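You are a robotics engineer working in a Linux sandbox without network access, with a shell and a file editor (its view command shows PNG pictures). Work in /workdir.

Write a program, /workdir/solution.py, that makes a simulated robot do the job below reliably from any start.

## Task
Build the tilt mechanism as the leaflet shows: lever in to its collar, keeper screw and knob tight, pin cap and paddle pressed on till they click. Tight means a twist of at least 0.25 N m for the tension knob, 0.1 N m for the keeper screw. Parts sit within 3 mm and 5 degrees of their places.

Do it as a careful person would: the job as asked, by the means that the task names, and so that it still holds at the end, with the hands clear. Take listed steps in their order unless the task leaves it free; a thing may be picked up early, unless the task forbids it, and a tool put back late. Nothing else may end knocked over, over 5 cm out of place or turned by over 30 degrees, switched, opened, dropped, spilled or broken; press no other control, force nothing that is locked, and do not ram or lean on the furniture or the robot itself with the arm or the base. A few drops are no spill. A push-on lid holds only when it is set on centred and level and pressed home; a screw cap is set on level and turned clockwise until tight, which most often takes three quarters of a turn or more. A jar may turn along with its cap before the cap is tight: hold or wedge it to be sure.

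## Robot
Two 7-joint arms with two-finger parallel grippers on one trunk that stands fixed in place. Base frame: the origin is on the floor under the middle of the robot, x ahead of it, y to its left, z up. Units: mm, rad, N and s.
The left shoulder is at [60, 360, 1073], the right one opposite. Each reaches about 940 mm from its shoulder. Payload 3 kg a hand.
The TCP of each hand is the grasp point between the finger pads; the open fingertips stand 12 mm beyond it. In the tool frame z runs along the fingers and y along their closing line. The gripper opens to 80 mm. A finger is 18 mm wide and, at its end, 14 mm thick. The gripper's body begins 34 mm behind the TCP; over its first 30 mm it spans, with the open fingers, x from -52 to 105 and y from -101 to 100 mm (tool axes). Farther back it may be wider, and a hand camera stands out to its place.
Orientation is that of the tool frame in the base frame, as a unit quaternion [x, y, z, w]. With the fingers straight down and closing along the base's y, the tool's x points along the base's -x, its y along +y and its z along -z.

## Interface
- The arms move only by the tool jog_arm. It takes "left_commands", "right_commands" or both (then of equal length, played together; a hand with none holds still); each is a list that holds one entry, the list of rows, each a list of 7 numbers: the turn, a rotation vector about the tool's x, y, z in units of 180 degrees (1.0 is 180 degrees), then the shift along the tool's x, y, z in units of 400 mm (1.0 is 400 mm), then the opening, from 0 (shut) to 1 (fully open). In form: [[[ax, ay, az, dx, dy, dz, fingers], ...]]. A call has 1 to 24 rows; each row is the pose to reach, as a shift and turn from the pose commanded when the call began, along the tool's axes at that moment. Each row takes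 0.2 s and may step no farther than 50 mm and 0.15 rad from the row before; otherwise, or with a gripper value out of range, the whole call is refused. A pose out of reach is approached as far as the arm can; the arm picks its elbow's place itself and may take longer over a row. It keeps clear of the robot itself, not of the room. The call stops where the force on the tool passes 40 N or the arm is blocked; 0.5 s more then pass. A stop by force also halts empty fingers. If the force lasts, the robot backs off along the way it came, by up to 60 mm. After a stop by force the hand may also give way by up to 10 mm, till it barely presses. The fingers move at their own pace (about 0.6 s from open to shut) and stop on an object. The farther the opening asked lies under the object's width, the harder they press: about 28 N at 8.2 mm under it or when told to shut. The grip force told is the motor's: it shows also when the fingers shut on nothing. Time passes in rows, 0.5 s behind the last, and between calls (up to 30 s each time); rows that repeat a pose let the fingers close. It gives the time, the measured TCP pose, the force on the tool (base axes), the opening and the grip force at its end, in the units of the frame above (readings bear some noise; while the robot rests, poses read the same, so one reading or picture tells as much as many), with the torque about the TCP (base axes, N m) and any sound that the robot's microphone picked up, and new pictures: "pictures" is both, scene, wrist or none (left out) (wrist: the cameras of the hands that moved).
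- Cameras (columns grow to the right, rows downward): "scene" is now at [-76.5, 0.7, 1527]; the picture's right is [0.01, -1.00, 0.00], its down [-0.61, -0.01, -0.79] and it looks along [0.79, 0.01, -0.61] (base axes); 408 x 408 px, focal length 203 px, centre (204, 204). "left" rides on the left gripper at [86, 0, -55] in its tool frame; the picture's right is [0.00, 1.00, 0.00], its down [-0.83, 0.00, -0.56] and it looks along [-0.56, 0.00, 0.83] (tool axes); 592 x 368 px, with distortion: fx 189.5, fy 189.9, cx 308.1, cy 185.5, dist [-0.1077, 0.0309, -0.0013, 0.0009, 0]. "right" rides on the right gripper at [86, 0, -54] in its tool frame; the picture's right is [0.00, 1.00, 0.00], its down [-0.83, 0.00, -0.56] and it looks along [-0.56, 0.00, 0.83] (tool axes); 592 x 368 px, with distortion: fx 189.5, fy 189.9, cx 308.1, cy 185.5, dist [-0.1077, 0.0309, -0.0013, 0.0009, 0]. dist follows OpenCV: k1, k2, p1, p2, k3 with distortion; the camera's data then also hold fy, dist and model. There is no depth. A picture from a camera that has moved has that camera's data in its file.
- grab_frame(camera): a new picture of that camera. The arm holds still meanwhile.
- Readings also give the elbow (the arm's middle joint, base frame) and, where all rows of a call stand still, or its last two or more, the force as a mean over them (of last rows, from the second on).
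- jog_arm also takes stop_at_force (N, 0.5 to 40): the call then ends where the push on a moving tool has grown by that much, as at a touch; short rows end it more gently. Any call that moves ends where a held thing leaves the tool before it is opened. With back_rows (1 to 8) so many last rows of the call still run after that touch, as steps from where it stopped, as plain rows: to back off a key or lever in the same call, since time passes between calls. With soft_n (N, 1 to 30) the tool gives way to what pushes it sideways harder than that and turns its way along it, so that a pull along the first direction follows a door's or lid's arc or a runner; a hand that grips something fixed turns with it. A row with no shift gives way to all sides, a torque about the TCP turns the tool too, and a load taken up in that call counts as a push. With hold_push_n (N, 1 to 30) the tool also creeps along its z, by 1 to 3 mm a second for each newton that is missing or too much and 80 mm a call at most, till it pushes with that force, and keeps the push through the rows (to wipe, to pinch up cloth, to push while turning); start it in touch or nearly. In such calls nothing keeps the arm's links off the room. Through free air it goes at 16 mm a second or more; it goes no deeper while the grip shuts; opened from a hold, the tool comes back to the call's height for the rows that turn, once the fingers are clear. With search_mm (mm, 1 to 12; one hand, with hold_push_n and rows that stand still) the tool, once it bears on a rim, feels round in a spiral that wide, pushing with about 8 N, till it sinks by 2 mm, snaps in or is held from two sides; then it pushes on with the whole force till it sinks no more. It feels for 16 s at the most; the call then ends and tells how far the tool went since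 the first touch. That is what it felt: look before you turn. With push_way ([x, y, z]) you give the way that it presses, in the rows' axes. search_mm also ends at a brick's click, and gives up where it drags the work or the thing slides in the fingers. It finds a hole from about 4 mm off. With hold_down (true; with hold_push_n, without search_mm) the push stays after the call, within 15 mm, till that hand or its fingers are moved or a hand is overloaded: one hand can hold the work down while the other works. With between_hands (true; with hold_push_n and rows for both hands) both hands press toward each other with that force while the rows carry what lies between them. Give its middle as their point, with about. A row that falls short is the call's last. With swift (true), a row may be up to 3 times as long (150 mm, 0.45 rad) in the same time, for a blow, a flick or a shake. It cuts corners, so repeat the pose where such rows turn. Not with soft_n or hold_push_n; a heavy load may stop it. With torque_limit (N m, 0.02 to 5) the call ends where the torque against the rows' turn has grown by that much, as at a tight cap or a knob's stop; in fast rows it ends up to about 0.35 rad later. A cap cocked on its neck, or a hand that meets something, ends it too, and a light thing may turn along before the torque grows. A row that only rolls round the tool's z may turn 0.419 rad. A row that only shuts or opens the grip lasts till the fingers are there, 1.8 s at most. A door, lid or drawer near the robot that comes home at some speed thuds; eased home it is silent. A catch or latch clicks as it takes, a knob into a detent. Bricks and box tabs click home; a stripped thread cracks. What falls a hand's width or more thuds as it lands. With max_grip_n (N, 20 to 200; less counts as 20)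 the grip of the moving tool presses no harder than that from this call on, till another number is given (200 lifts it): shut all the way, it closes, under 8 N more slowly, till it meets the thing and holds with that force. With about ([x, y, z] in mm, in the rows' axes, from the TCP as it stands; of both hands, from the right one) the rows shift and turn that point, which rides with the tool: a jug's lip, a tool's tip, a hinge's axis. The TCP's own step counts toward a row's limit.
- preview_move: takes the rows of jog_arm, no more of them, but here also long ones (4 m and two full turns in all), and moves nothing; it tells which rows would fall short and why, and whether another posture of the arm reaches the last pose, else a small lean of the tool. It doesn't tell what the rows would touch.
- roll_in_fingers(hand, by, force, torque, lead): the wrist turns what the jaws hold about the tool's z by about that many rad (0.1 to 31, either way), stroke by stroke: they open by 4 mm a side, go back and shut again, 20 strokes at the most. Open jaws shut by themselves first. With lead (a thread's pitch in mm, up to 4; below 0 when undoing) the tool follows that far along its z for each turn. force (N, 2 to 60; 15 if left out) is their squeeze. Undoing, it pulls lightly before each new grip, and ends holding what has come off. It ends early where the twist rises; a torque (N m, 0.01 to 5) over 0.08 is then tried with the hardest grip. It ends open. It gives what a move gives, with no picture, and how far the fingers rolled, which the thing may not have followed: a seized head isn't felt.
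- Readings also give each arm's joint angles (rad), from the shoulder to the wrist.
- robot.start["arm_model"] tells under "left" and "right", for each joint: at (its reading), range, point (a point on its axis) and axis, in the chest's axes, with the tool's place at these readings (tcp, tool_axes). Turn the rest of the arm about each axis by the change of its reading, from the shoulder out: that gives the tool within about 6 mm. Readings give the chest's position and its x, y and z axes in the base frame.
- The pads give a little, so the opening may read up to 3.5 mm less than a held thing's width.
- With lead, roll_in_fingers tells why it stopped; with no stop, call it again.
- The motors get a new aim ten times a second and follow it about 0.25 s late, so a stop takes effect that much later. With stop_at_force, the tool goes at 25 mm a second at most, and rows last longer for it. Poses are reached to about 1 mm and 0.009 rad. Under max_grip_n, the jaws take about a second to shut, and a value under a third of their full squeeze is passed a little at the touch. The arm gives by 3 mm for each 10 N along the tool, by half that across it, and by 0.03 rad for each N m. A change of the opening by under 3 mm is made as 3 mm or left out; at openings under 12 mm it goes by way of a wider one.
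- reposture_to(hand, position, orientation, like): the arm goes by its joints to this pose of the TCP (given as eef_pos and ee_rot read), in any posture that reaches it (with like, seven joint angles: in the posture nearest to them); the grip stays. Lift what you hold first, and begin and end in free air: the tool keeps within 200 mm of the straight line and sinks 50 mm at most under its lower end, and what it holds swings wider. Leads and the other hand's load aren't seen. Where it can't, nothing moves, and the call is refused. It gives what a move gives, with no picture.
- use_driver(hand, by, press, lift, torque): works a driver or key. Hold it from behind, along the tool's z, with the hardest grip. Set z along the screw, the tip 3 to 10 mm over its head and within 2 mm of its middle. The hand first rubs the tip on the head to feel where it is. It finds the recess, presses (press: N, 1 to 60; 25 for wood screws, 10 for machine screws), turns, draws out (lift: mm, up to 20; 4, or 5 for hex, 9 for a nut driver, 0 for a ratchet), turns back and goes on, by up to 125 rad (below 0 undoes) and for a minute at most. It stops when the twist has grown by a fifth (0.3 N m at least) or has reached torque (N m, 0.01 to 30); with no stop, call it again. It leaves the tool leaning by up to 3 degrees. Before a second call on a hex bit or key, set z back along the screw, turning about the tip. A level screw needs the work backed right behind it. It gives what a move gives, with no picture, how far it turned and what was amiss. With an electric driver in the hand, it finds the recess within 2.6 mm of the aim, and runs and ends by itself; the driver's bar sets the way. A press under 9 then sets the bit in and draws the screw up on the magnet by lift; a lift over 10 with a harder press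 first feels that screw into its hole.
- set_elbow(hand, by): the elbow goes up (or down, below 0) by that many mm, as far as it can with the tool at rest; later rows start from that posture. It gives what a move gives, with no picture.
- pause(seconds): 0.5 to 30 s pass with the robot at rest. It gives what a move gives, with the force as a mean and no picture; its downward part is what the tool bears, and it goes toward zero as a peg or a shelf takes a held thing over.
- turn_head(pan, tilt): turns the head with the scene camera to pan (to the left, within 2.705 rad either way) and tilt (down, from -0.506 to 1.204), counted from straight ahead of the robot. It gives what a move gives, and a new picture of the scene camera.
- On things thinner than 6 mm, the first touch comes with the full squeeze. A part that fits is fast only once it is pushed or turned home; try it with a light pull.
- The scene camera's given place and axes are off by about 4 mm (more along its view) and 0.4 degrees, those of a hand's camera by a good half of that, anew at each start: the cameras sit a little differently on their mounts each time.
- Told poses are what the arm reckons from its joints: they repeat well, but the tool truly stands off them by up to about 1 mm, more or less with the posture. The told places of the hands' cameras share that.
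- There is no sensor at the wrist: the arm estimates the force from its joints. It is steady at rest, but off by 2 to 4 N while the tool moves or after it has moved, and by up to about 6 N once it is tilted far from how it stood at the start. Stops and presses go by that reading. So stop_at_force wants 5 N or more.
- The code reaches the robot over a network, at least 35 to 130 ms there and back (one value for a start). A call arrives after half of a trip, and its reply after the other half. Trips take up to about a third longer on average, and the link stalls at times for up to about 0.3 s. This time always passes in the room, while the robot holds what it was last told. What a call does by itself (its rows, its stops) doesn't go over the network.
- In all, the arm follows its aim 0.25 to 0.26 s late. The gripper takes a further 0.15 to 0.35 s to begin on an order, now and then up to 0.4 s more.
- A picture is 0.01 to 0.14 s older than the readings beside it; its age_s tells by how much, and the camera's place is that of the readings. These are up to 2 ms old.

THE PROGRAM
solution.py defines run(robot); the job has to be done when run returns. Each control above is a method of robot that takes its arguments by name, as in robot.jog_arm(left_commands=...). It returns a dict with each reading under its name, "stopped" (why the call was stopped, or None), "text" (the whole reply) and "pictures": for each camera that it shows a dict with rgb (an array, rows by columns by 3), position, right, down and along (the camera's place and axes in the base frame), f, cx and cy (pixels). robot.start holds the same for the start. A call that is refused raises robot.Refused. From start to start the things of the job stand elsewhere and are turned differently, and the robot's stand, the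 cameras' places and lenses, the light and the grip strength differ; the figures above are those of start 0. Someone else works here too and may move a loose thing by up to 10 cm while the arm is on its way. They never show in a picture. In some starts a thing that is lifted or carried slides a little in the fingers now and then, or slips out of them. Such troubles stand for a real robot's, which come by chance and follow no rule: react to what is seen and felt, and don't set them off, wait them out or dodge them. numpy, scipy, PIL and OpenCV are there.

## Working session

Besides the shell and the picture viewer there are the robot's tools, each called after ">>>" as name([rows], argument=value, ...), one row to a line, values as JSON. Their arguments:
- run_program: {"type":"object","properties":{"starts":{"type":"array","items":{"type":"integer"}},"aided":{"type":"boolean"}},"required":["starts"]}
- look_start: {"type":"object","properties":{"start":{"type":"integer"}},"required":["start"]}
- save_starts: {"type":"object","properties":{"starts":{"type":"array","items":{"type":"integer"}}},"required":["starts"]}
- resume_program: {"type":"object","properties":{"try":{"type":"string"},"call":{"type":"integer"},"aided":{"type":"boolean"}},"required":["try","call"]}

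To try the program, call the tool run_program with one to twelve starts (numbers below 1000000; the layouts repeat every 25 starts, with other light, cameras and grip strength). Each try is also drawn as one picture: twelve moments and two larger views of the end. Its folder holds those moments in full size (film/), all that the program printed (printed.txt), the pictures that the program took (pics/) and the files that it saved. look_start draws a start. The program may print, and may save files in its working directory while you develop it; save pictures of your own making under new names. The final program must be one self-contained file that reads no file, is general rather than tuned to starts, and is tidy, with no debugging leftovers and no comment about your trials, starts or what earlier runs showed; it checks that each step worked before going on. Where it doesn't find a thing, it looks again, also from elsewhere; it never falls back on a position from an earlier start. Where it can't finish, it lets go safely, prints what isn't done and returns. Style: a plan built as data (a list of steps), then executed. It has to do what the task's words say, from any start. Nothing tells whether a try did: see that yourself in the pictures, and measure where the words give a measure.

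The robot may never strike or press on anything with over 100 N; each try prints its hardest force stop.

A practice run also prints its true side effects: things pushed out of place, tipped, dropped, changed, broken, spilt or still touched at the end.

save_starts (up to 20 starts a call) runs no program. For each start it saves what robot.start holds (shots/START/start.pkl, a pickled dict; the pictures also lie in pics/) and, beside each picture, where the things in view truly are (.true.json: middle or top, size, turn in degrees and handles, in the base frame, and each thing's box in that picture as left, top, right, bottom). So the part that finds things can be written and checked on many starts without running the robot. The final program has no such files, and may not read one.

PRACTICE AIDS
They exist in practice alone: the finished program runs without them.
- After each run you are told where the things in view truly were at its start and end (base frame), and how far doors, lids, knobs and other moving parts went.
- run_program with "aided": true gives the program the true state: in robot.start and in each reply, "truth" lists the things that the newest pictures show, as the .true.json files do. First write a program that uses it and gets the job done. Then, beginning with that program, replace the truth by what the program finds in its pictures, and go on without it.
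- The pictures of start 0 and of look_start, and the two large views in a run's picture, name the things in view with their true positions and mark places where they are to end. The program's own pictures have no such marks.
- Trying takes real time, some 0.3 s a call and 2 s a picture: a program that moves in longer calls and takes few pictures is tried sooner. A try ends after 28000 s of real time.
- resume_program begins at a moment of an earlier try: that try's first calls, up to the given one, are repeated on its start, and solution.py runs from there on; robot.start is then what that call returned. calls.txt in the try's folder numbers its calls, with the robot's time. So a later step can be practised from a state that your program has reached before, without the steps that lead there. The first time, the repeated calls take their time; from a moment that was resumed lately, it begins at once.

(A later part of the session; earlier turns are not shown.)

>>> run_program(starts=[20,23,100,102,105,106,107,108,109,110,111,112], aided=true)

```text
start 20: the program ran to its end; ended at 1834 s after 777 calls; force stops 1, the hardest at 43 N; side effects: none; picture: runs/063_start20/film.png
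truly, at the start (base frame, mm): mechanism plate middle [813.0, 128.0, 790.0], turned -96.0 degrees; rubber stop middle [837.0, 477.0, 756.0], turned 70.0 degrees; rocker housing middle [676.0, 305.0, 787.0], turned 106.0 degrees; pivot pin middle [626.0, 421.0, 763.0], turned -180.0 degrees; tension spring middle [838.0, 323.0, 769.0], turned 62.0 degrees; spring sleeve middle [791.0, 535.0, 767.0], turned -158.0 degrees; spring washer middle [755.0, 425.0, 758.0], turned -90.0 degrees; height lever middle [621.0, -90.0, 763.0], turned -180.0 degrees; lever keeper middle [835.0, -302.0, 769.0], turned 50.0 degrees; short gas lift middle [682.0, -140.0, 777.0], turned 0.0 degrees; pin cap middle [778.0, -309.0, 757.0], turned 138.0 degrees; tension knob middle [568.0, 527.0, 765.0], turned 91.0 degrees; keeper screw middle [582.0, -314.0, 748.0], turned 142.0 degrees; height paddle middle [763.0, -149.0, 757.0], turned 96.0 degrees; cross screwdriver middle [835.0, -150.0, 764.0], turned -90.0 degrees; mechanism parts board middle [760.0, 100.0, 757.0], turned -90.0 degrees
truly, at the end (base frame, mm): mechanism plate middle [705.0, 154.0, 790.0], turned -100.0 degrees; rocker housing middle [719.0, 152.0, 808.0], turned -99.0 degrees; tension spring middle [768.0, 144.0, 794.0], turned 31.0 degrees; spring sleeve middle [769.0, 144.0, 792.0], turned 100.0 degrees; spring washer middle [769.0, 143.0, 816.0], turned -96.0 degrees; height lever middle [648.0, 94.0, 799.0], turned -6.0 degrees; lever keeper middle [640.0, 119.0, 808.0], turned -101.0 degrees; short gas lift middle [684.0, 158.0, 921.0], turned -3.0 degrees; pin cap middle [704.0, 112.0, 791.0], turned -10.0 degrees; tension knob middle [769.0, 143.0, 840.0], turned 17.0 degrees; keeper screw middle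 [623.0, 122.0, 804.0], turned -155.0 degrees; height paddle middle [627.0, -31.0, 797.0], turned 27.0 degrees
6   trouble: the right hand did not get through: stopped in row 24 (right hand): the held thing left the tool; the commanded pose is now the measured one
13   trouble: the right hand did not get hold of the screw
13   trouble: the right hand did not get hold of the screw
13   trouble: the right hand did not get hold of the screw
13   trouble: the right hand did not get hold of the screw
18 The tilt mechanism is built.

start 23: the program ran to its end; ended at 1432 s after 609 calls; force stops 0; side effects: none; picture: runs/063_start23/film.png
truly, at the start (base frame, mm): mechanism plate middle [840.0, 90.0, 790.0], turned -90.0 degrees; rubber stop middle [815.0, 331.0, 756.0], turned -91.0 degrees; rocker housing middle [745.0, 250.0, 787.0], turned -90.0 degrees; pivot pin middle [676.0, 371.0, 763.0], turned -180.0 degrees; tension spring middle [734.0, 322.0, 769.0], turned 94.0 degrees; spring sleeve middle [741.0, 495.0, 767.0], turned 175.0 degrees; spring washer middle [805.0, 375.0, 758.0], turned -90.0 degrees; height lever middle [671.0, -140.0, 763.0], turned -180.0 degrees; lever keeper middle [747.0, -355.0, 769.0], turned -90.0 degrees; short gas lift middle [732.0, -190.0, 777.0], turned 1.0 degrees; pin cap middle [750.0, -319.0, 757.0], turned -55.0 degrees; tension knob middle [839.0, 444.0, 770.0], turned 142.0 degrees; keeper screw middle [704.0, -385.0, 753.0], turned 48.0 degrees; height paddle middle [813.0, -199.0, 757.0], turned 93.0 degrees; cross screwdriver middle [885.0, -200.0, 764.0], turned -90.0 degrees
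truly, at the end (base frame, mm): mechanism plate middle [744.0, 117.0, 790.0], turned -97.0 degrees; rocker housing middle [759.0, 115.0, 808.0], turned -97.0 degrees; pivot pin middle [750.0, 117.0, 791.0], turned -7.0 degrees; tension spring middle [808.0, 109.0, 794.0], turned 41.0 degrees; spring sleeve middle [808.0, 109.0, 792.0], turned 137.0 degrees; spring washer middle [809.0, 108.0, 816.0], turned -159.0 degrees; height lever middle [690.0, 55.0, 799.0], turned -3.0 degrees; lever keeper middle [680.0, 79.0, 808.0], turned -99.0 degrees; short gas lift middle [724.0, 119.0, 921.0], turned 0.0 degrees; pin cap middle [745.0, 74.0, 791.0], turned 173.0 degrees; tension knob middle [809.0, 109.0, 840.0], turned 87.0 degrees; keeper screw middle [664.0, 82.0, 804.0], turned -172.0 degrees; height paddle middle [674.0, -71.0, 797.0], turned 37.0 degrees
18 The tilt mechanism is built.

start 100: the program ran to its end; ended at 1658 s after 707 calls; force stops 0; side effects: none; picture: runs/063_start100/film.png
truly, at the start (base frame, mm): mechanism plate middle [790.0, 40.0, 790.0], turned -90.0 degrees; rubber stop middle [793.0, 190.0, 756.0], turned -55.0 degrees; rocker housing middle [883.0, 233.0, 787.0], turned 175.0 degrees; pivot pin middle [626.0, 321.0, 763.0], turned -180.0 degrees; tension spring middle [742.0, 238.0, 769.0], turned -172.0 degrees; spring sleeve middle [668.0, 465.0, 764.0], turned -113.0 degrees; spring washer middle [755.0, 325.0, 758.0], turned -90.0 degrees; height lever middle [621.0, -190.0, 763.0], turned -180.0 degrees; lever keeper middle [678.0, -375.0, 769.0], turned 100.0 degrees; short gas lift middle [682.0, -240.0, 777.0], turned 0.0 degrees; pin cap middle [793.0, -341.0, 757.0], turned -54.0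 degrees; tension knob middle [799.0, 399.0, 770.0], turned 126.0 degrees; keeper screw middle [626.0, -462.0, 744.0], turned 16.0 degrees; height paddle middle [763.0, -249.0, 757.0], turned 97.0 degrees; cross screwdriver middle [835.0, -250.0, 764.0], turned -90.0 degrees
truly, at the end (base frame, mm): mechanism plate middle [708.0, 52.0, 790.0], turned -101.0 degrees; rocker housing middle [722.0, 49.0, 808.0], turned -101.0 degrees; pivot pin middle [714.0, 51.0, 791.0], turned -11.0 degrees; tension spring middle [772.0, 39.0, 794.0], turned 163.0 degrees; spring sleeve middle [771.0, 40.0, 792.0], turned 28.0 degrees; spring washer middle [772.0, 39.0, 816.0], turned -145.0 degrees; height lever middle [651.0, -8.0, 799.0], turned 166.0 degrees; lever keeper middle [643.0, 18.0, 808.0], turned -102.0 degrees; short gas lift middle [688.0, 55.0, 921.0], turned -24.0 degrees; pin cap middle [706.0, 8.0, 791.0], turned 169.0 degrees; tension knob middle [772.0, 40.0, 840.0], turned -143.0 degrees; keeper screw middle [626.0, 21.0, 804.0], turned -43.0 degrees; height paddle middle [628.0, -133.0, 797.0], turned 119.0 degrees
4   trouble: the left hand did not get through: stopped in row 4 (left hand): the held thing left the tool; the commanded pose is now the measured one
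4   trouble: the housing is no longer where it was
18 The tilt mechanism is built.

start 102: the program ran to its end; ended at 1588 s after 692 calls; force stops 0; side effects: none; picture: runs/063_start102/film.png
truly, at the start (base frame, mm): mechanism plate middle [798.0, 141.0, 790.0], turned -89.0 degrees; rubber stop middle [837.0, 315.0, 756.0], turned -48.0 degrees; rocker housing middle [701.0, 299.0, 787.0], turned -89.0 degrees; pivot pin middle [630.0, 419.0, 763.0], turned -179.0 degrees; tension spring middle [845.0, 413.0, 769.0], turned -106.0 degrees; spring sleeve middle [703.0, 543.0, 767.0], turned -46.0 degrees; spring washer middle [759.0, 425.0, 758.0], turned -89.0 degrees; height lever middle [632.0, -92.0, 763.0], turned -179.0 degrees; lever keeper middle [740.0, 9.0, 769.0], turned -149.0 degrees; short gas lift middle [694.0, -141.0, 777.0], turned 1.0 degrees; pin cap middle [732.0, -282.0, 757.0], turned 96.0 degrees; tension knob middle [788.0, 497.0, 770.0], turned -55.0 degrees; keeper screw middle [614.0, -334.0, 753.0], turned 26.0 degrees; height paddle middle [775.0, -149.0, 757.0], turned 95.0 degrees; cross screwdriver middle [847.0, -149.0, 764.0], turned -89.0 degrees; mechanism parts board middle [769.0, 100.0, 757.0], turned -89.0 degrees
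truly, at the end (base frame, mm): mechanism plate middle [713.0, 149.0, 790.0], turned -100.0 degrees; rocker housing middle [728.0, 147.0, 808.0], turned -101.0 degrees; tension spring middle [777.0, 138.0, 794.0], turned -132.0 degrees; spring sleeve middle [777.0, 138.0, 792.0], turned 116.0 degrees; spring washer middle [776.0, 137.0, 816.0], turned -155.0 degrees; height lever middle [656.0, 89.0, 799.0], turned -6.0 degrees; lever keeper middle [647.0, 115.0, 808.0], turned -102.0 degrees; short gas lift middle [694.0, 153.0, 921.0], turned -5.0 degrees; pin cap middle [711.0, 106.0, 791.0], turned -10.0 degrees; tension knob middle [777.0, 137.0, 840.0], turned -106.0 degrees; keeper screw middle [631.0, 118.0, 804.0], turned -109.0 degrees; height paddle middle [633.0, -36.0, 797.0], turned 168.0 degrees
8   trouble: the left hand did not get through: stopped in row 20 (left hand): the held thing left the tool; the commanded pose is now the measured one
13   trouble: the right hand did not get through: stopped in row 4 (right hand): the held thing left the tool; the commanded pose is now the measured one
18 The tilt mechanism is built.

start 105: the program ran to its end; ended at 1731 s after 751 calls; force stops 0; side effects: none; picture: runs/063_start105/film.png
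truly, at the start (base frame, mm): mechanism plate middle [801.0, 56.0, 790.0], turned 90.0 degrees; rubber stop middle [872.0, 332.0, 756.0], turned 140.0 degrees; rocker housing middle [704.0, 193.0, 787.0], turned -91.0 degrees; pivot pin middle [636.0, 315.0, 763.0], turned 179.0 degrees; tension spring middle [890.0, 245.0, 769.0], turned -18.0 degrees; spring sleeve middle [611.0, 455.0, 764.0], turned -32.0 degrees; spring washer middle [765.0, 317.0, 758.0], turned -91.0 degrees; height lever middle [625.0, -196.0, 763.0], turned 179.0 degrees; lever keeper middle [737.0, -393.0, 769.0], turned -27.0 degrees; short gas lift middle [686.0, -247.0, 777.0], turned 0.0 degrees; pin cap middle [780.0, -404.0, 757.0], turned -160.0 degrees; tension knob middle [764.0, 434.0, 770.0], turned -114.0 degrees; keeper screw middle [617.0, -352.0, 753.0], turned 146.0 degrees; height paddle middle [767.0, -257.0, 757.0], turned 94.0 degrees; cross screwdriver middle [839.0, -259.0, 764.0], turned -91.0 degrees; mechanism parts board middle [767.0, -8.0, 757.0], turned -91.0 degrees
truly, at the end (base frame, mm): mechanism plate middle [712.0, 44.0, 790.0], turned -101.0 degrees; rocker housing middle [726.0, 41.0, 808.0], turned -100.0 degrees; pivot pin middle [718.0, 44.0, 791.0], turned 169.0 degrees; tension spring middle [776.0, 33.0, 794.0], turned -58.0 degrees; spring sleeve middle [777.0, 32.0, 792.0], turned 91.0 degrees; spring washer middle [775.0, 32.0, 816.0], turned -153.0 degrees; height lever middle [654.0, -15.0, 799.0], turned 166.0 degrees; lever keeper middle [646.0, 10.0, 808.0], turned -102.0 degrees; short gas lift middle [692.0, 47.0, 921.0], turned -21.0 degrees; pin cap middle [710.0, 1.0, 791.0], turned -11.0 degrees; tension knob middle [775.0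, 32.0, 840.0], turned 171.0 degrees; keeper screw middle [630.0, 13.0, 804.0], turned 144.0 degrees; height paddle middle [632.0, -140.0, 797.0], turned 157.0 degrees
17   trouble: the gas lift does not go in
18 The tilt mechanism is built.

start 106: the program ran to its end; ended at 1653 s after 738 calls; force stops 0; side effects: none; picture: runs/063_start106/film.png
truly, at the start (base frame, mm): mechanism plate middle [790.0, 90.0, 790.0], turned -90.0 degrees; rubber stop middle [666.0, 316.0, 756.0], turned -2.0 degrees; rocker housing middle [695.0, 250.0, 787.0], turned -90.0 degrees; pivot pin middle [626.0, 371.0, 763.0], turned -180.0 degrees; tension spring middle [805.0, 368.0, 769.0], turned -98.0 degrees; spring sleeve middle [839.0, 483.0, 767.0], turned 41.0 degrees; spring washer middle [755.0, 375.0, 758.0], turned -90.0 degrees; height lever middle [621.0, -140.0, 763.0], turned -180.0 degrees; lever keeper middle [793.0, -112.0, 769.0], turned 176.0 degrees; short gas lift middle [682.0, -190.0, 777.0], turned 0.0 degrees; pin cap middle [780.0, -302.0, 757.0], turned 22.0 degrees; tension knob middle [662.0, 516.0, 765.0], turned 74.0 degrees; keeper screw middle [577.0, -279.0, 744.0], turned 148.0 degrees; height paddle middle [763.0, -199.0, 757.0], turned 94.0 degrees; mechanism parts board middle [760.0, 50.0, 757.0], turned -90.0 degrees; cross screwdriver middle [835.0, -200.0, 764.0], turned -90.0 degrees
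truly, at the end (base frame, mm): mechanism plate middle [705.0, 104.0, 790.0], turned -100.0 degrees; rocker housing middle [721.0, 101.0, 808.0], turned -100.0 degrees; pivot pin middle [711.0, 104.0, 791.0], turned -10.0 degrees; tension spring middle [769.0, 91.0, 794.0], turned -138.0 degrees; spring sleeve middle [769.0, 91.0, 792.0], turned -90.0 degrees; spring washer middle [769.0, 92.0, 816.0], turned -12.0 degrees; height lever middle [648.0, 44.0, 799.0], turned 166.0 degrees; lever keeper middle [640.0, 70.0, 808.0], turned -101.0 degrees; short gas lift middle [686.0, 107.0, 921.0], turned -16.0 degrees; pin cap middle [703.0, 60.0, 791.0], turned 170.0 degrees; tension knob middle [769.0, 92.0, 840.0], turned -21.0 degrees; keeper screw middle [624.0, 73.0, 804.0], turned -110.0 degrees; height paddle middle [626.0, -81.0, 797.0], turned 1.0 degrees
truly, parts that move: spares box inner wall turns from 90 (shut) to 0 (open) degrees: 0 at the start, 0 to 0 on the way, 0 at the end
4   trouble: the housing does not go in
9   trouble: the left hand did not get through: stopped in row 11 (left hand): the held thing left the tool; the commanded pose is now the measured one
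18 The tilt mechanism is built.

start 107: the program ran to its end; ended at 1473 s after 655 calls; force stops 0; side effects: none; picture: runs/063_start107/film.png
truly, at the start (base frame, mm): mechanism plate middle [790.0, 40.0, 790.0], turned -90.0 degrees; rubber stop middle [875.0, 160.0, 756.0], turned -20.0 degrees; rocker housing middle [728.0, 210.0, 787.0], turned -120.0 degrees; pivot pin middle [626.0, 321.0, 763.0], turned -180.0 degrees; tension spring middle [685.0, 328.0, 769.0], turned -90.0 degrees; spring sleeve middle [650.0, 423.0, 767.0], turned -44.0 degrees; spring washer middle [755.0, 325.0, 758.0], turned -90.0 degrees; height lever middle [621.0, -190.0, 763.0], turned -180.0 degrees; lever keeper middle [694.0, -386.0, 769.0], turned 63.0 degrees; short gas lift middle [682.0, -240.0, 777.0], turned 0.0 degrees; pin cap middle [766.0, -178.0, 757.0], turned 175.0 degrees; tension knob middle [847.0, 422.0, 770.0], turned -44.0 degrees; keeper screw middle [702.0, -436.0, 753.0], turned 141.0 degrees; height paddle middle [763.0, -249.0, 757.0], turned 94.0 degrees; cross screwdriver middle [835.0, -250.0, 764.0], turned -90.0 degrees; mechanism parts board middle [760.0, 0.0, 757.0], turned -90.0 degrees
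truly, at the end (base frame, mm): mechanism plate middle [706.0, 49.0, 790.0], turned -101.0 degrees; rocker housing middle [721.0, 46.0, 808.0], turned -101.0 degrees; pivot pin middle [712.0, 49.0, 791.0], turned 169.0 degrees; tension spring middle [770.0, 37.0, 794.0], turned -130.0 degrees; spring sleeve middle [771.0, 36.0, 792.0], turned 95.0 degrees; spring washer middle [769.0, 36.0, 816.0], turned -116.0 degrees; height lever middle [648.0, -10.0, 799.0], turned 165.0 degrees; lever keeper middle [640.0, 15.0, 808.0], turned -102.0 degrees; short gas lift middle [687.0, 53.0, 921.0], turned -26.0 degrees; pin cap middle [704.0, 6.0, 791.0], turned -11.0 degrees; tension knob middle [770.0, 36.0, 840.0], turned 179.0 degrees; keeper screw middle [624.0, 18.0, 804.0], turned 171.0 degrees; height paddle middle [625.0, -135.0, 797.0], turned 46.0 degrees
truly, parts that move: spares box inner wall turns from 90 (shut) to 0 (open) degrees: 0 at the start, 0 to 0 on the way, 0 at the end
3   trouble: the left hand did not get hold of the stop
18 The tilt mechanism is built.

start 108: the program ran to its end; ended at 1571 s after 772 calls; force stops 0; side effects: none; picture: runs/063_start108/film.png
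truly, at the start (base frame, mm): mechanism plate middle [822.0, 128.0, 790.0], turned -91.0 degrees; rubber stop middle [822.0, 295.0, 756.0], turned -95.0 degrees; rocker housing middle [695.0, 300.0, 787.0], turned -90.0 degrees; pivot pin middle [626.0, 421.0, 763.0], turned -180.0 degrees; tension spring middle [836.0, 383.0, 769.0], turned 147.0 degrees; spring sleeve middle [633.0, 523.0, 767.0], turned 38.0 degrees; spring washer middle [755.0, 425.0, 758.0], turned -90.0 degrees; height lever middle [621.0, -90.0, 763.0], turned -180.0 degrees; lever keeper middle [688.0, -281.0, 769.0], turned 87.0 degrees; short gas lift middle [682.0, -140.0, 777.0], turned 0.0 degrees; pin cap middle [775.0, -82.0, 757.0], turned -156.0 degrees; tension knob middle [762.0, 538.0, 770.0], turned 33.0 degrees; height paddle middle [763.0, -149.0, 757.0], turned 96.0 degrees; cross screwdriver middle [835.0, -150.0, 764.0], turned -90.0 degrees; mechanism parts board middle [760.0, 100.0, 757.0], turned -90.0 degrees
truly, at the end (base frame, mm): mechanism plate middle [704.0, 156.0, 790.0], turned -100.0 degrees; rocker housing middle [689.0, 304.0, 787.0], turned -90.0 degrees; tension spring middle [836.0, 383.0, 769.0], turned 147.0 degrees; spring sleeve middle [633.0, 523.0, 767.0], turned 38.0 degrees; spring washer middle [755.0, 425.0, 758.0], turned -90.0 degrees; height lever middle [621.0, -90.0, 763.0], turned -180.0 degrees; lever keeper middle [688.0, -280.0, 769.0], turned 87.0 degrees; short gas lift middle [681.0, -140.0, 777.0], turned 0.0 degrees; pin cap middle [775.0, -82.0, 757.0], turned -156.0 degrees; tension knob middle [762.0, 538.0, 770.0], turned 33.0 degrees; height paddle middle [763.0, -149.0, 757.0], turned 102.0 degrees
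1   trouble: the plate did not stay in the left hand
3   trouble: the stop is no longer where it was
3   trouble: the stop is no longer where it was
3   trouble: the plate is not to be found
4   trouble: the housing does not go in
4   trouble: the housing does not go in
4   trouble: the housing does not go in
4   trouble: the housing does not go in
4   trouble: the housing is not to be found
4   trouble: the housing does not go in
4   trouble: the housing does not go in
18 Not done: lower the housing between the cheeks; push the pivot pin through; press the pin cap on; set the spring over the stud; set the sleeve over the spring; lay the washer on the spring; screw the tension knob on tight; push the lever in to its collar; set the keeper over the lever; set the keeper screw in its hole; tighten the keeper screw; put the screwdriver back; press the paddle on; stand the gas lift in the socket; take the hands away

start 109: the program ran to its end; ended at 1706 s after 746 calls; force stops 0; side effects: none; picture: runs/063_start109/film.png
truly, at the start (base frame, mm): mechanism plate middle [790.0, 90.0, 790.0], turned -90.0 degrees; rubber stop middle [687.0, 220.0, 756.0], turned -64.0 degrees; rocker housing middle [858.0, 242.0, 787.0], turned -96.0 degrees; pivot pin middle [626.0, 371.0, 763.0], turned -180.0 degrees; tension spring middle [810.0, 378.0, 769.0], turned 109.0 degrees; spring sleeve middle [576.0, 263.0, 765.0], turned -79.0 degrees; spring washer middle [755.0, 375.0, 758.0], turned -90.0 degrees; height lever middle [621.0, -140.0, 763.0], turned -180.0 degrees; lever keeper middle [687.0, -321.0, 769.0], turned 103.0 degrees; short gas lift middle [682.0, -190.0, 777.0], turned 0.0 degrees; pin cap middle [787.0, -136.0, 757.0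], turned -179.0 degrees; tension knob middle [787.0, 462.0, 770.0], turned -113.0 degrees; keeper screw middle [616.0, -390.0, 753.0], turned -169.0 degrees; height paddle middle [763.0, -199.0, 757.0], turned 96.0 degrees
truly, at the end (base frame, mm): mechanism plate middle [705.0, 104.0, 790.0], turned -100.0 degrees; rocker housing middle [719.0, 101.0, 808.0], turned -100.0 degrees; pivot pin middle [711.0, 105.0, 791.0], turned 170.0 degrees; tension spring middle [768.0, 93.0, 794.0], turned 157.0 degrees; spring sleeve middle [768.0, 93.0, 792.0], turned 163.0 degrees; spring washer middle [768.0, 92.0, 816.0], turned -160.0 degrees; height lever middle [648.0, 44.0, 799.0], turned 167.0 degrees; lever keeper middle [639.0, 69.0, 808.0], turned -102.0 degrees; short gas lift middle [684.0, 107.0, 921.0], turned -16.0 degrees; pin cap middle [703.0, 62.0, 791.0], turned -10.0 degrees; tension knob middle [769.0, 92.0, 840.0], turned -167.0 degrees; keeper screw middle [623.0, 72.0, 804.0], turned 102.0 degrees; height paddle middle [627.0, -81.0, 797.0], turned 154.0 degrees
7   trouble: the left hand did not get through: stopped in row 5 (left hand): the held thing left the tool; the commanded pose is now the measured one
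13   trouble: the screw does not go in
18 The tilt mechanism is built.

start 110: the program ran to its end; ended at 1629 s after 699 calls; force stops 0; side effects: none; picture: runs/063_start110/film.png
truly, at the start (base frame, mm): mechanism plate middle [838.0, 19.0, 790.0], turned -170.0 degrees; rubber stop middle [656.0, 120.0, 756.0], turned -17.0 degrees; rocker housing middle [695.0, 200.0, 787.0], turned -90.0 degrees; pivot pin middle [626.0, 321.0, 763.0], turned -180.0 degrees; tension spring middle [820.0, 357.0, 769.0], turned 137.0 degrees; spring sleeve middle [672.0, 445.0, 767.0], turned 139.0 degrees; spring washer middle [755.0, 325.0, 758.0], turned -90.0 degrees; height lever middle [621.0, -190.0, 763.0], turned -180.0 degrees; lever keeper middle [765.0, -408.0, 769.0], turned -44.0 degrees; short gas lift middle [682.0, -240.0, 777.0], turned 0.0 degrees; pin cap middle [781.0, -342.0, 757.0], turned -54.0 degrees; tension knob middle [753.0, 405.0, 770.0], turned -90.0 degrees; keeper screw middle [572.0, -258.0, 744.0], turned 90.0 degrees; height paddle middle [763.0, -249.0, 757.0], turned 97.0 degrees; cross screwdriver middle [835.0, -250.0, 764.0], turned -90.0 degrees; mechanism parts board middle [760.0, 0.0, 757.0], turned -90.0 degrees
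truly, at the end (base frame, mm): mechanism plate middle [706.0, 53.0, 790.0], turned -100.0 degrees; rocker housing middle [720.0, 51.0, 808.0], turned -101.0 degrees; pivot pin middle [712.0, 55.0, 791.0], turned 170.0 degrees; tension spring middle [770.0, 43.0, 794.0], turned 150.0 degrees; spring sleeve middle [770.0, 43.0, 792.0], turned -72.0 degrees; spring washer middle [769.0, 42.0, 816.0], turned -40.0 degrees; height lever middle [649.0, -6.0, 799.0], turned 166.0 degrees; lever keeper middle [640.0, 19.0, 808.0], turned -102.0 degrees; short gas lift middle [686.0, 58.0, 921.0], turned -29.0 degrees; pin cap middle [704.0, 11.0, 791.0], turned 170.0 degrees; tension knob middle [770.0, 42.0, 840.0], turned -34.0 degrees; keeper screw middle [624.0, 23.0, 804.0], turned 151.0 degrees; height paddle middle [626.0, -131.0, 797.0], turned 2.0 degrees
8   trouble: the left hand did not get through: stopped in row 10 (left hand): the held thing left the tool; the commanded pose is now the measured one
18 The tilt mechanism is built.

start 111: the program ran to its end; ended at 1563 s after 675 calls; force stops 0; side effects: none; picture: runs/063_start111/film.png
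truly, at the start (base frame, mm): mechanism plate middle [855.0, 19.0, 790.0], turned 176.0 degrees; rubber stop middle [703.0, 32.0, 756.0], turned 122.0 degrees; rocker housing middle [656.0, 186.0, 787.0], turned -102.0 degrees; pivot pin middle [626.0, 321.0, 763.0], turned -180.0 degrees; tension spring middle [818.0, 260.0, 769.0], turned 159.0 degrees; spring sleeve middle [714.0, 437.0, 767.0], turned 169.0 degrees; spring washer middle [755.0, 325.0, 758.0], turned -90.0 degrees; height lever middle [621.0, -190.0, 763.0], turned -180.0 degrees; lever keeper middle [770.0, -401.0, 769.0], turned 139.0 degrees; short gas lift middle [682.0, -240.0, 777.0], turned 1.0 degrees; pin cap middle [793.0, -318.0, 757.0], turned 147.0 degrees; tension knob middle [851.0, 419.0, 770.0], turned -132.0 degrees; keeper screw middle [704.0, -443.0, 753.0], turned 60.0 degrees; height paddle middle [763.0, -249.0, 757.0], turned 98.0 degrees; cross screwdriver middle [835.0, -250.0, 764.0], turned -90.0 degrees; mechanism parts board middle [760.0, 0.0, 757.0], turned -90.0 degrees
truly, at the end (base frame, mm): mechanism plate middle [707.0, 48.0, 790.0], turned -101.0 degrees; rocker housing middle [722.0, 45.0, 808.0], turned -102.0 degrees; pivot pin middle [713.0, 48.0, 791.0], turned -11.0 degrees; spring sleeve middle [772.0, 35.0, 792.0], turned -33.0 degrees; spring washer middle [771.0, 35.0, 816.0], turned -119.0 degrees; height lever middle [649.0, -11.0, 799.0], turned 165.0 degrees; lever keeper middle [641.0, 14.0, 808.0], turned -104.0 degrees; short gas lift middle [687.0, 52.0, 921.0], turned -41.0 degrees; pin cap middle [704.0, 5.0, 791.0], turned -11.0 degrees; tension knob middle [771.0, 35.0, 840.0], turned 92.0 degrees; keeper screw middle [624.0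, 18.0, 804.0], turned 145.0 degrees; height paddle middle [625.0, -135.0, 797.0], turned 54.0 degrees
18 The tilt mechanism is built.

start 112: the program ran to its end; ended at 1658 s after 673 calls; force stops 0; side effects: none; picture: runs/063_start112/film.png
truly, at the start (base frame, mm): mechanism plate middle [790.0, 90.0, 790.0], turned -90.0 degrees; rubber stop middle [642.0, 159.0, 756.0], turned -94.0 degrees; rocker housing middle [695.0, 250.0, 787.0], turned -90.0 degrees; pivot pin middle [626.0, 371.0, 763.0], turned -180.0 degrees; tension spring middle [863.0, 263.0, 769.0], turned -93.0 degrees; spring sleeve middle [569.0, 282.0, 764.0], turned 70.0 degrees; spring washer middle [755.0, 375.0, 758.0], turned -90.0 degrees; height lever middle [621.0, -140.0, 763.0], turned -180.0 degrees; lever keeper middle [686.0, -331.0, 769.0], turned -91.0 degrees; short gas lift middle [682.0, -190.0, 777.0], turned 0.0 degrees; pin cap middle [824.0, -334.0, 757.0], turned 60.0 degrees; tension knob middle [722.0, 468.0, 770.0], turned 31.0 degrees; keeper screw middle [581.0, -353.0, 744.0], turned -121.0 degrees; height paddle middle [763.0, -199.0, 757.0], turned 94.0 degrees; cross screwdriver middle [835.0, -200.0, 764.0], turned -90.0 degrees; mechanism parts board middle [760.0, 50.0, 757.0], turned -90.0 degrees
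truly, at the end (base frame, mm): mechanism plate middle [706.0, 104.0, 790.0], turned -100.0 degrees; rocker housing middle [721.0, 101.0, 808.0], turned -100.0 degrees; pivot pin middle [713.0, 104.0, 791.0], turned -10.0 degrees; tension spring middle [771.0, 91.0, 794.0], turned -132.0 degrees; spring sleeve middle [770.0, 92.0, 792.0], turned -30.0 degrees; spring washer middle [770.0, 93.0, 816.0], turned -117.0 degrees; height lever middle [649.0, 44.0, 799.0], turned 166.0 degrees; lever keeper middle [641.0, 69.0, 808.0], turned -102.0 degrees; short gas lift middle [687.0, 107.0, 921.0], turned -17.0 degrees; pin cap middle [705.0, 60.0, 791.0], turned -10.0 degrees; tension knob middle [770.0, 92.0, 840.0], turned -30.0 degrees; keeper screw middle [624.0, 72.0, 804.0], turned 158.0 degrees; height paddle middle [627.0, -81.0, 797.0], turned 69.0 degrees
1   trouble: the left hand did not get hold of the stop
18 The tilt mechanism is built.
```

```bash
cd /workdir; ls; ls tmp | head -50; ls runs 2>/dev/null | tail -30; wc -l src/*.py
```

```text
__pycache__
dev
pics
runs
shots
solution.py
src
start0
tmp
a.png
a.py
a.txt
b.png
b.txt
cfg_old.json
counter
d1.txt
d11.txt
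d2.txt
d7.txt
drv_cases.pkl
dryfail0.pkl
dryfail1.pkl
dryfail10.pkl
dryfail11.pkl
dryfail12.pkl
dryfail13.pkl
dryfail14.pkl
dryfail15.pkl
dryfail16.pkl
dryfail17.pkl
dryfail18.pkl
dryfail19.pkl
dryfail2.pkl
dryfail23.pkl
dryfail4.pkl
dryfail5.pkl
dryfail6.pkl
dryfail7.pkl
dryfail8.pkl
dryfail9.pkl
evplate.pkl
fix.py
k.png
leaf.npy
leaf.png
leaf2.npy
leaf2.png
m.png
mount19.pkl
o.png
o1.txt
o2.txt
plate.pkl
plate2.pkl
q.py
s6.pkl
screw_ref.pkl
set.pkl
060_start89
060_start90
060_start91
060_start92
060_start93
060_start94
061_start100
061_start101
061_start102
061_start103
061_start104
061_start105
061_start117
061_start20
061_start21
061_start22
061_start23
061_start24
063_start100
063_start102
063_start105
063_start106
063_start107
063_start108
063_start109
063_start110
063_start111
063_start112
063_start20
063_start23
   245 src/a_geometry.py
   123 src/b_models.py
   153 src/b_parts.py
   184 src/c_camera.py
   241 src/c_camera2.py
   228 src/d_hand.py
   185 src/e_bench.py
   245 src/f_sight.py
   271 src/g_moves.py
   509 src/h_steps.py
  2384 total
```

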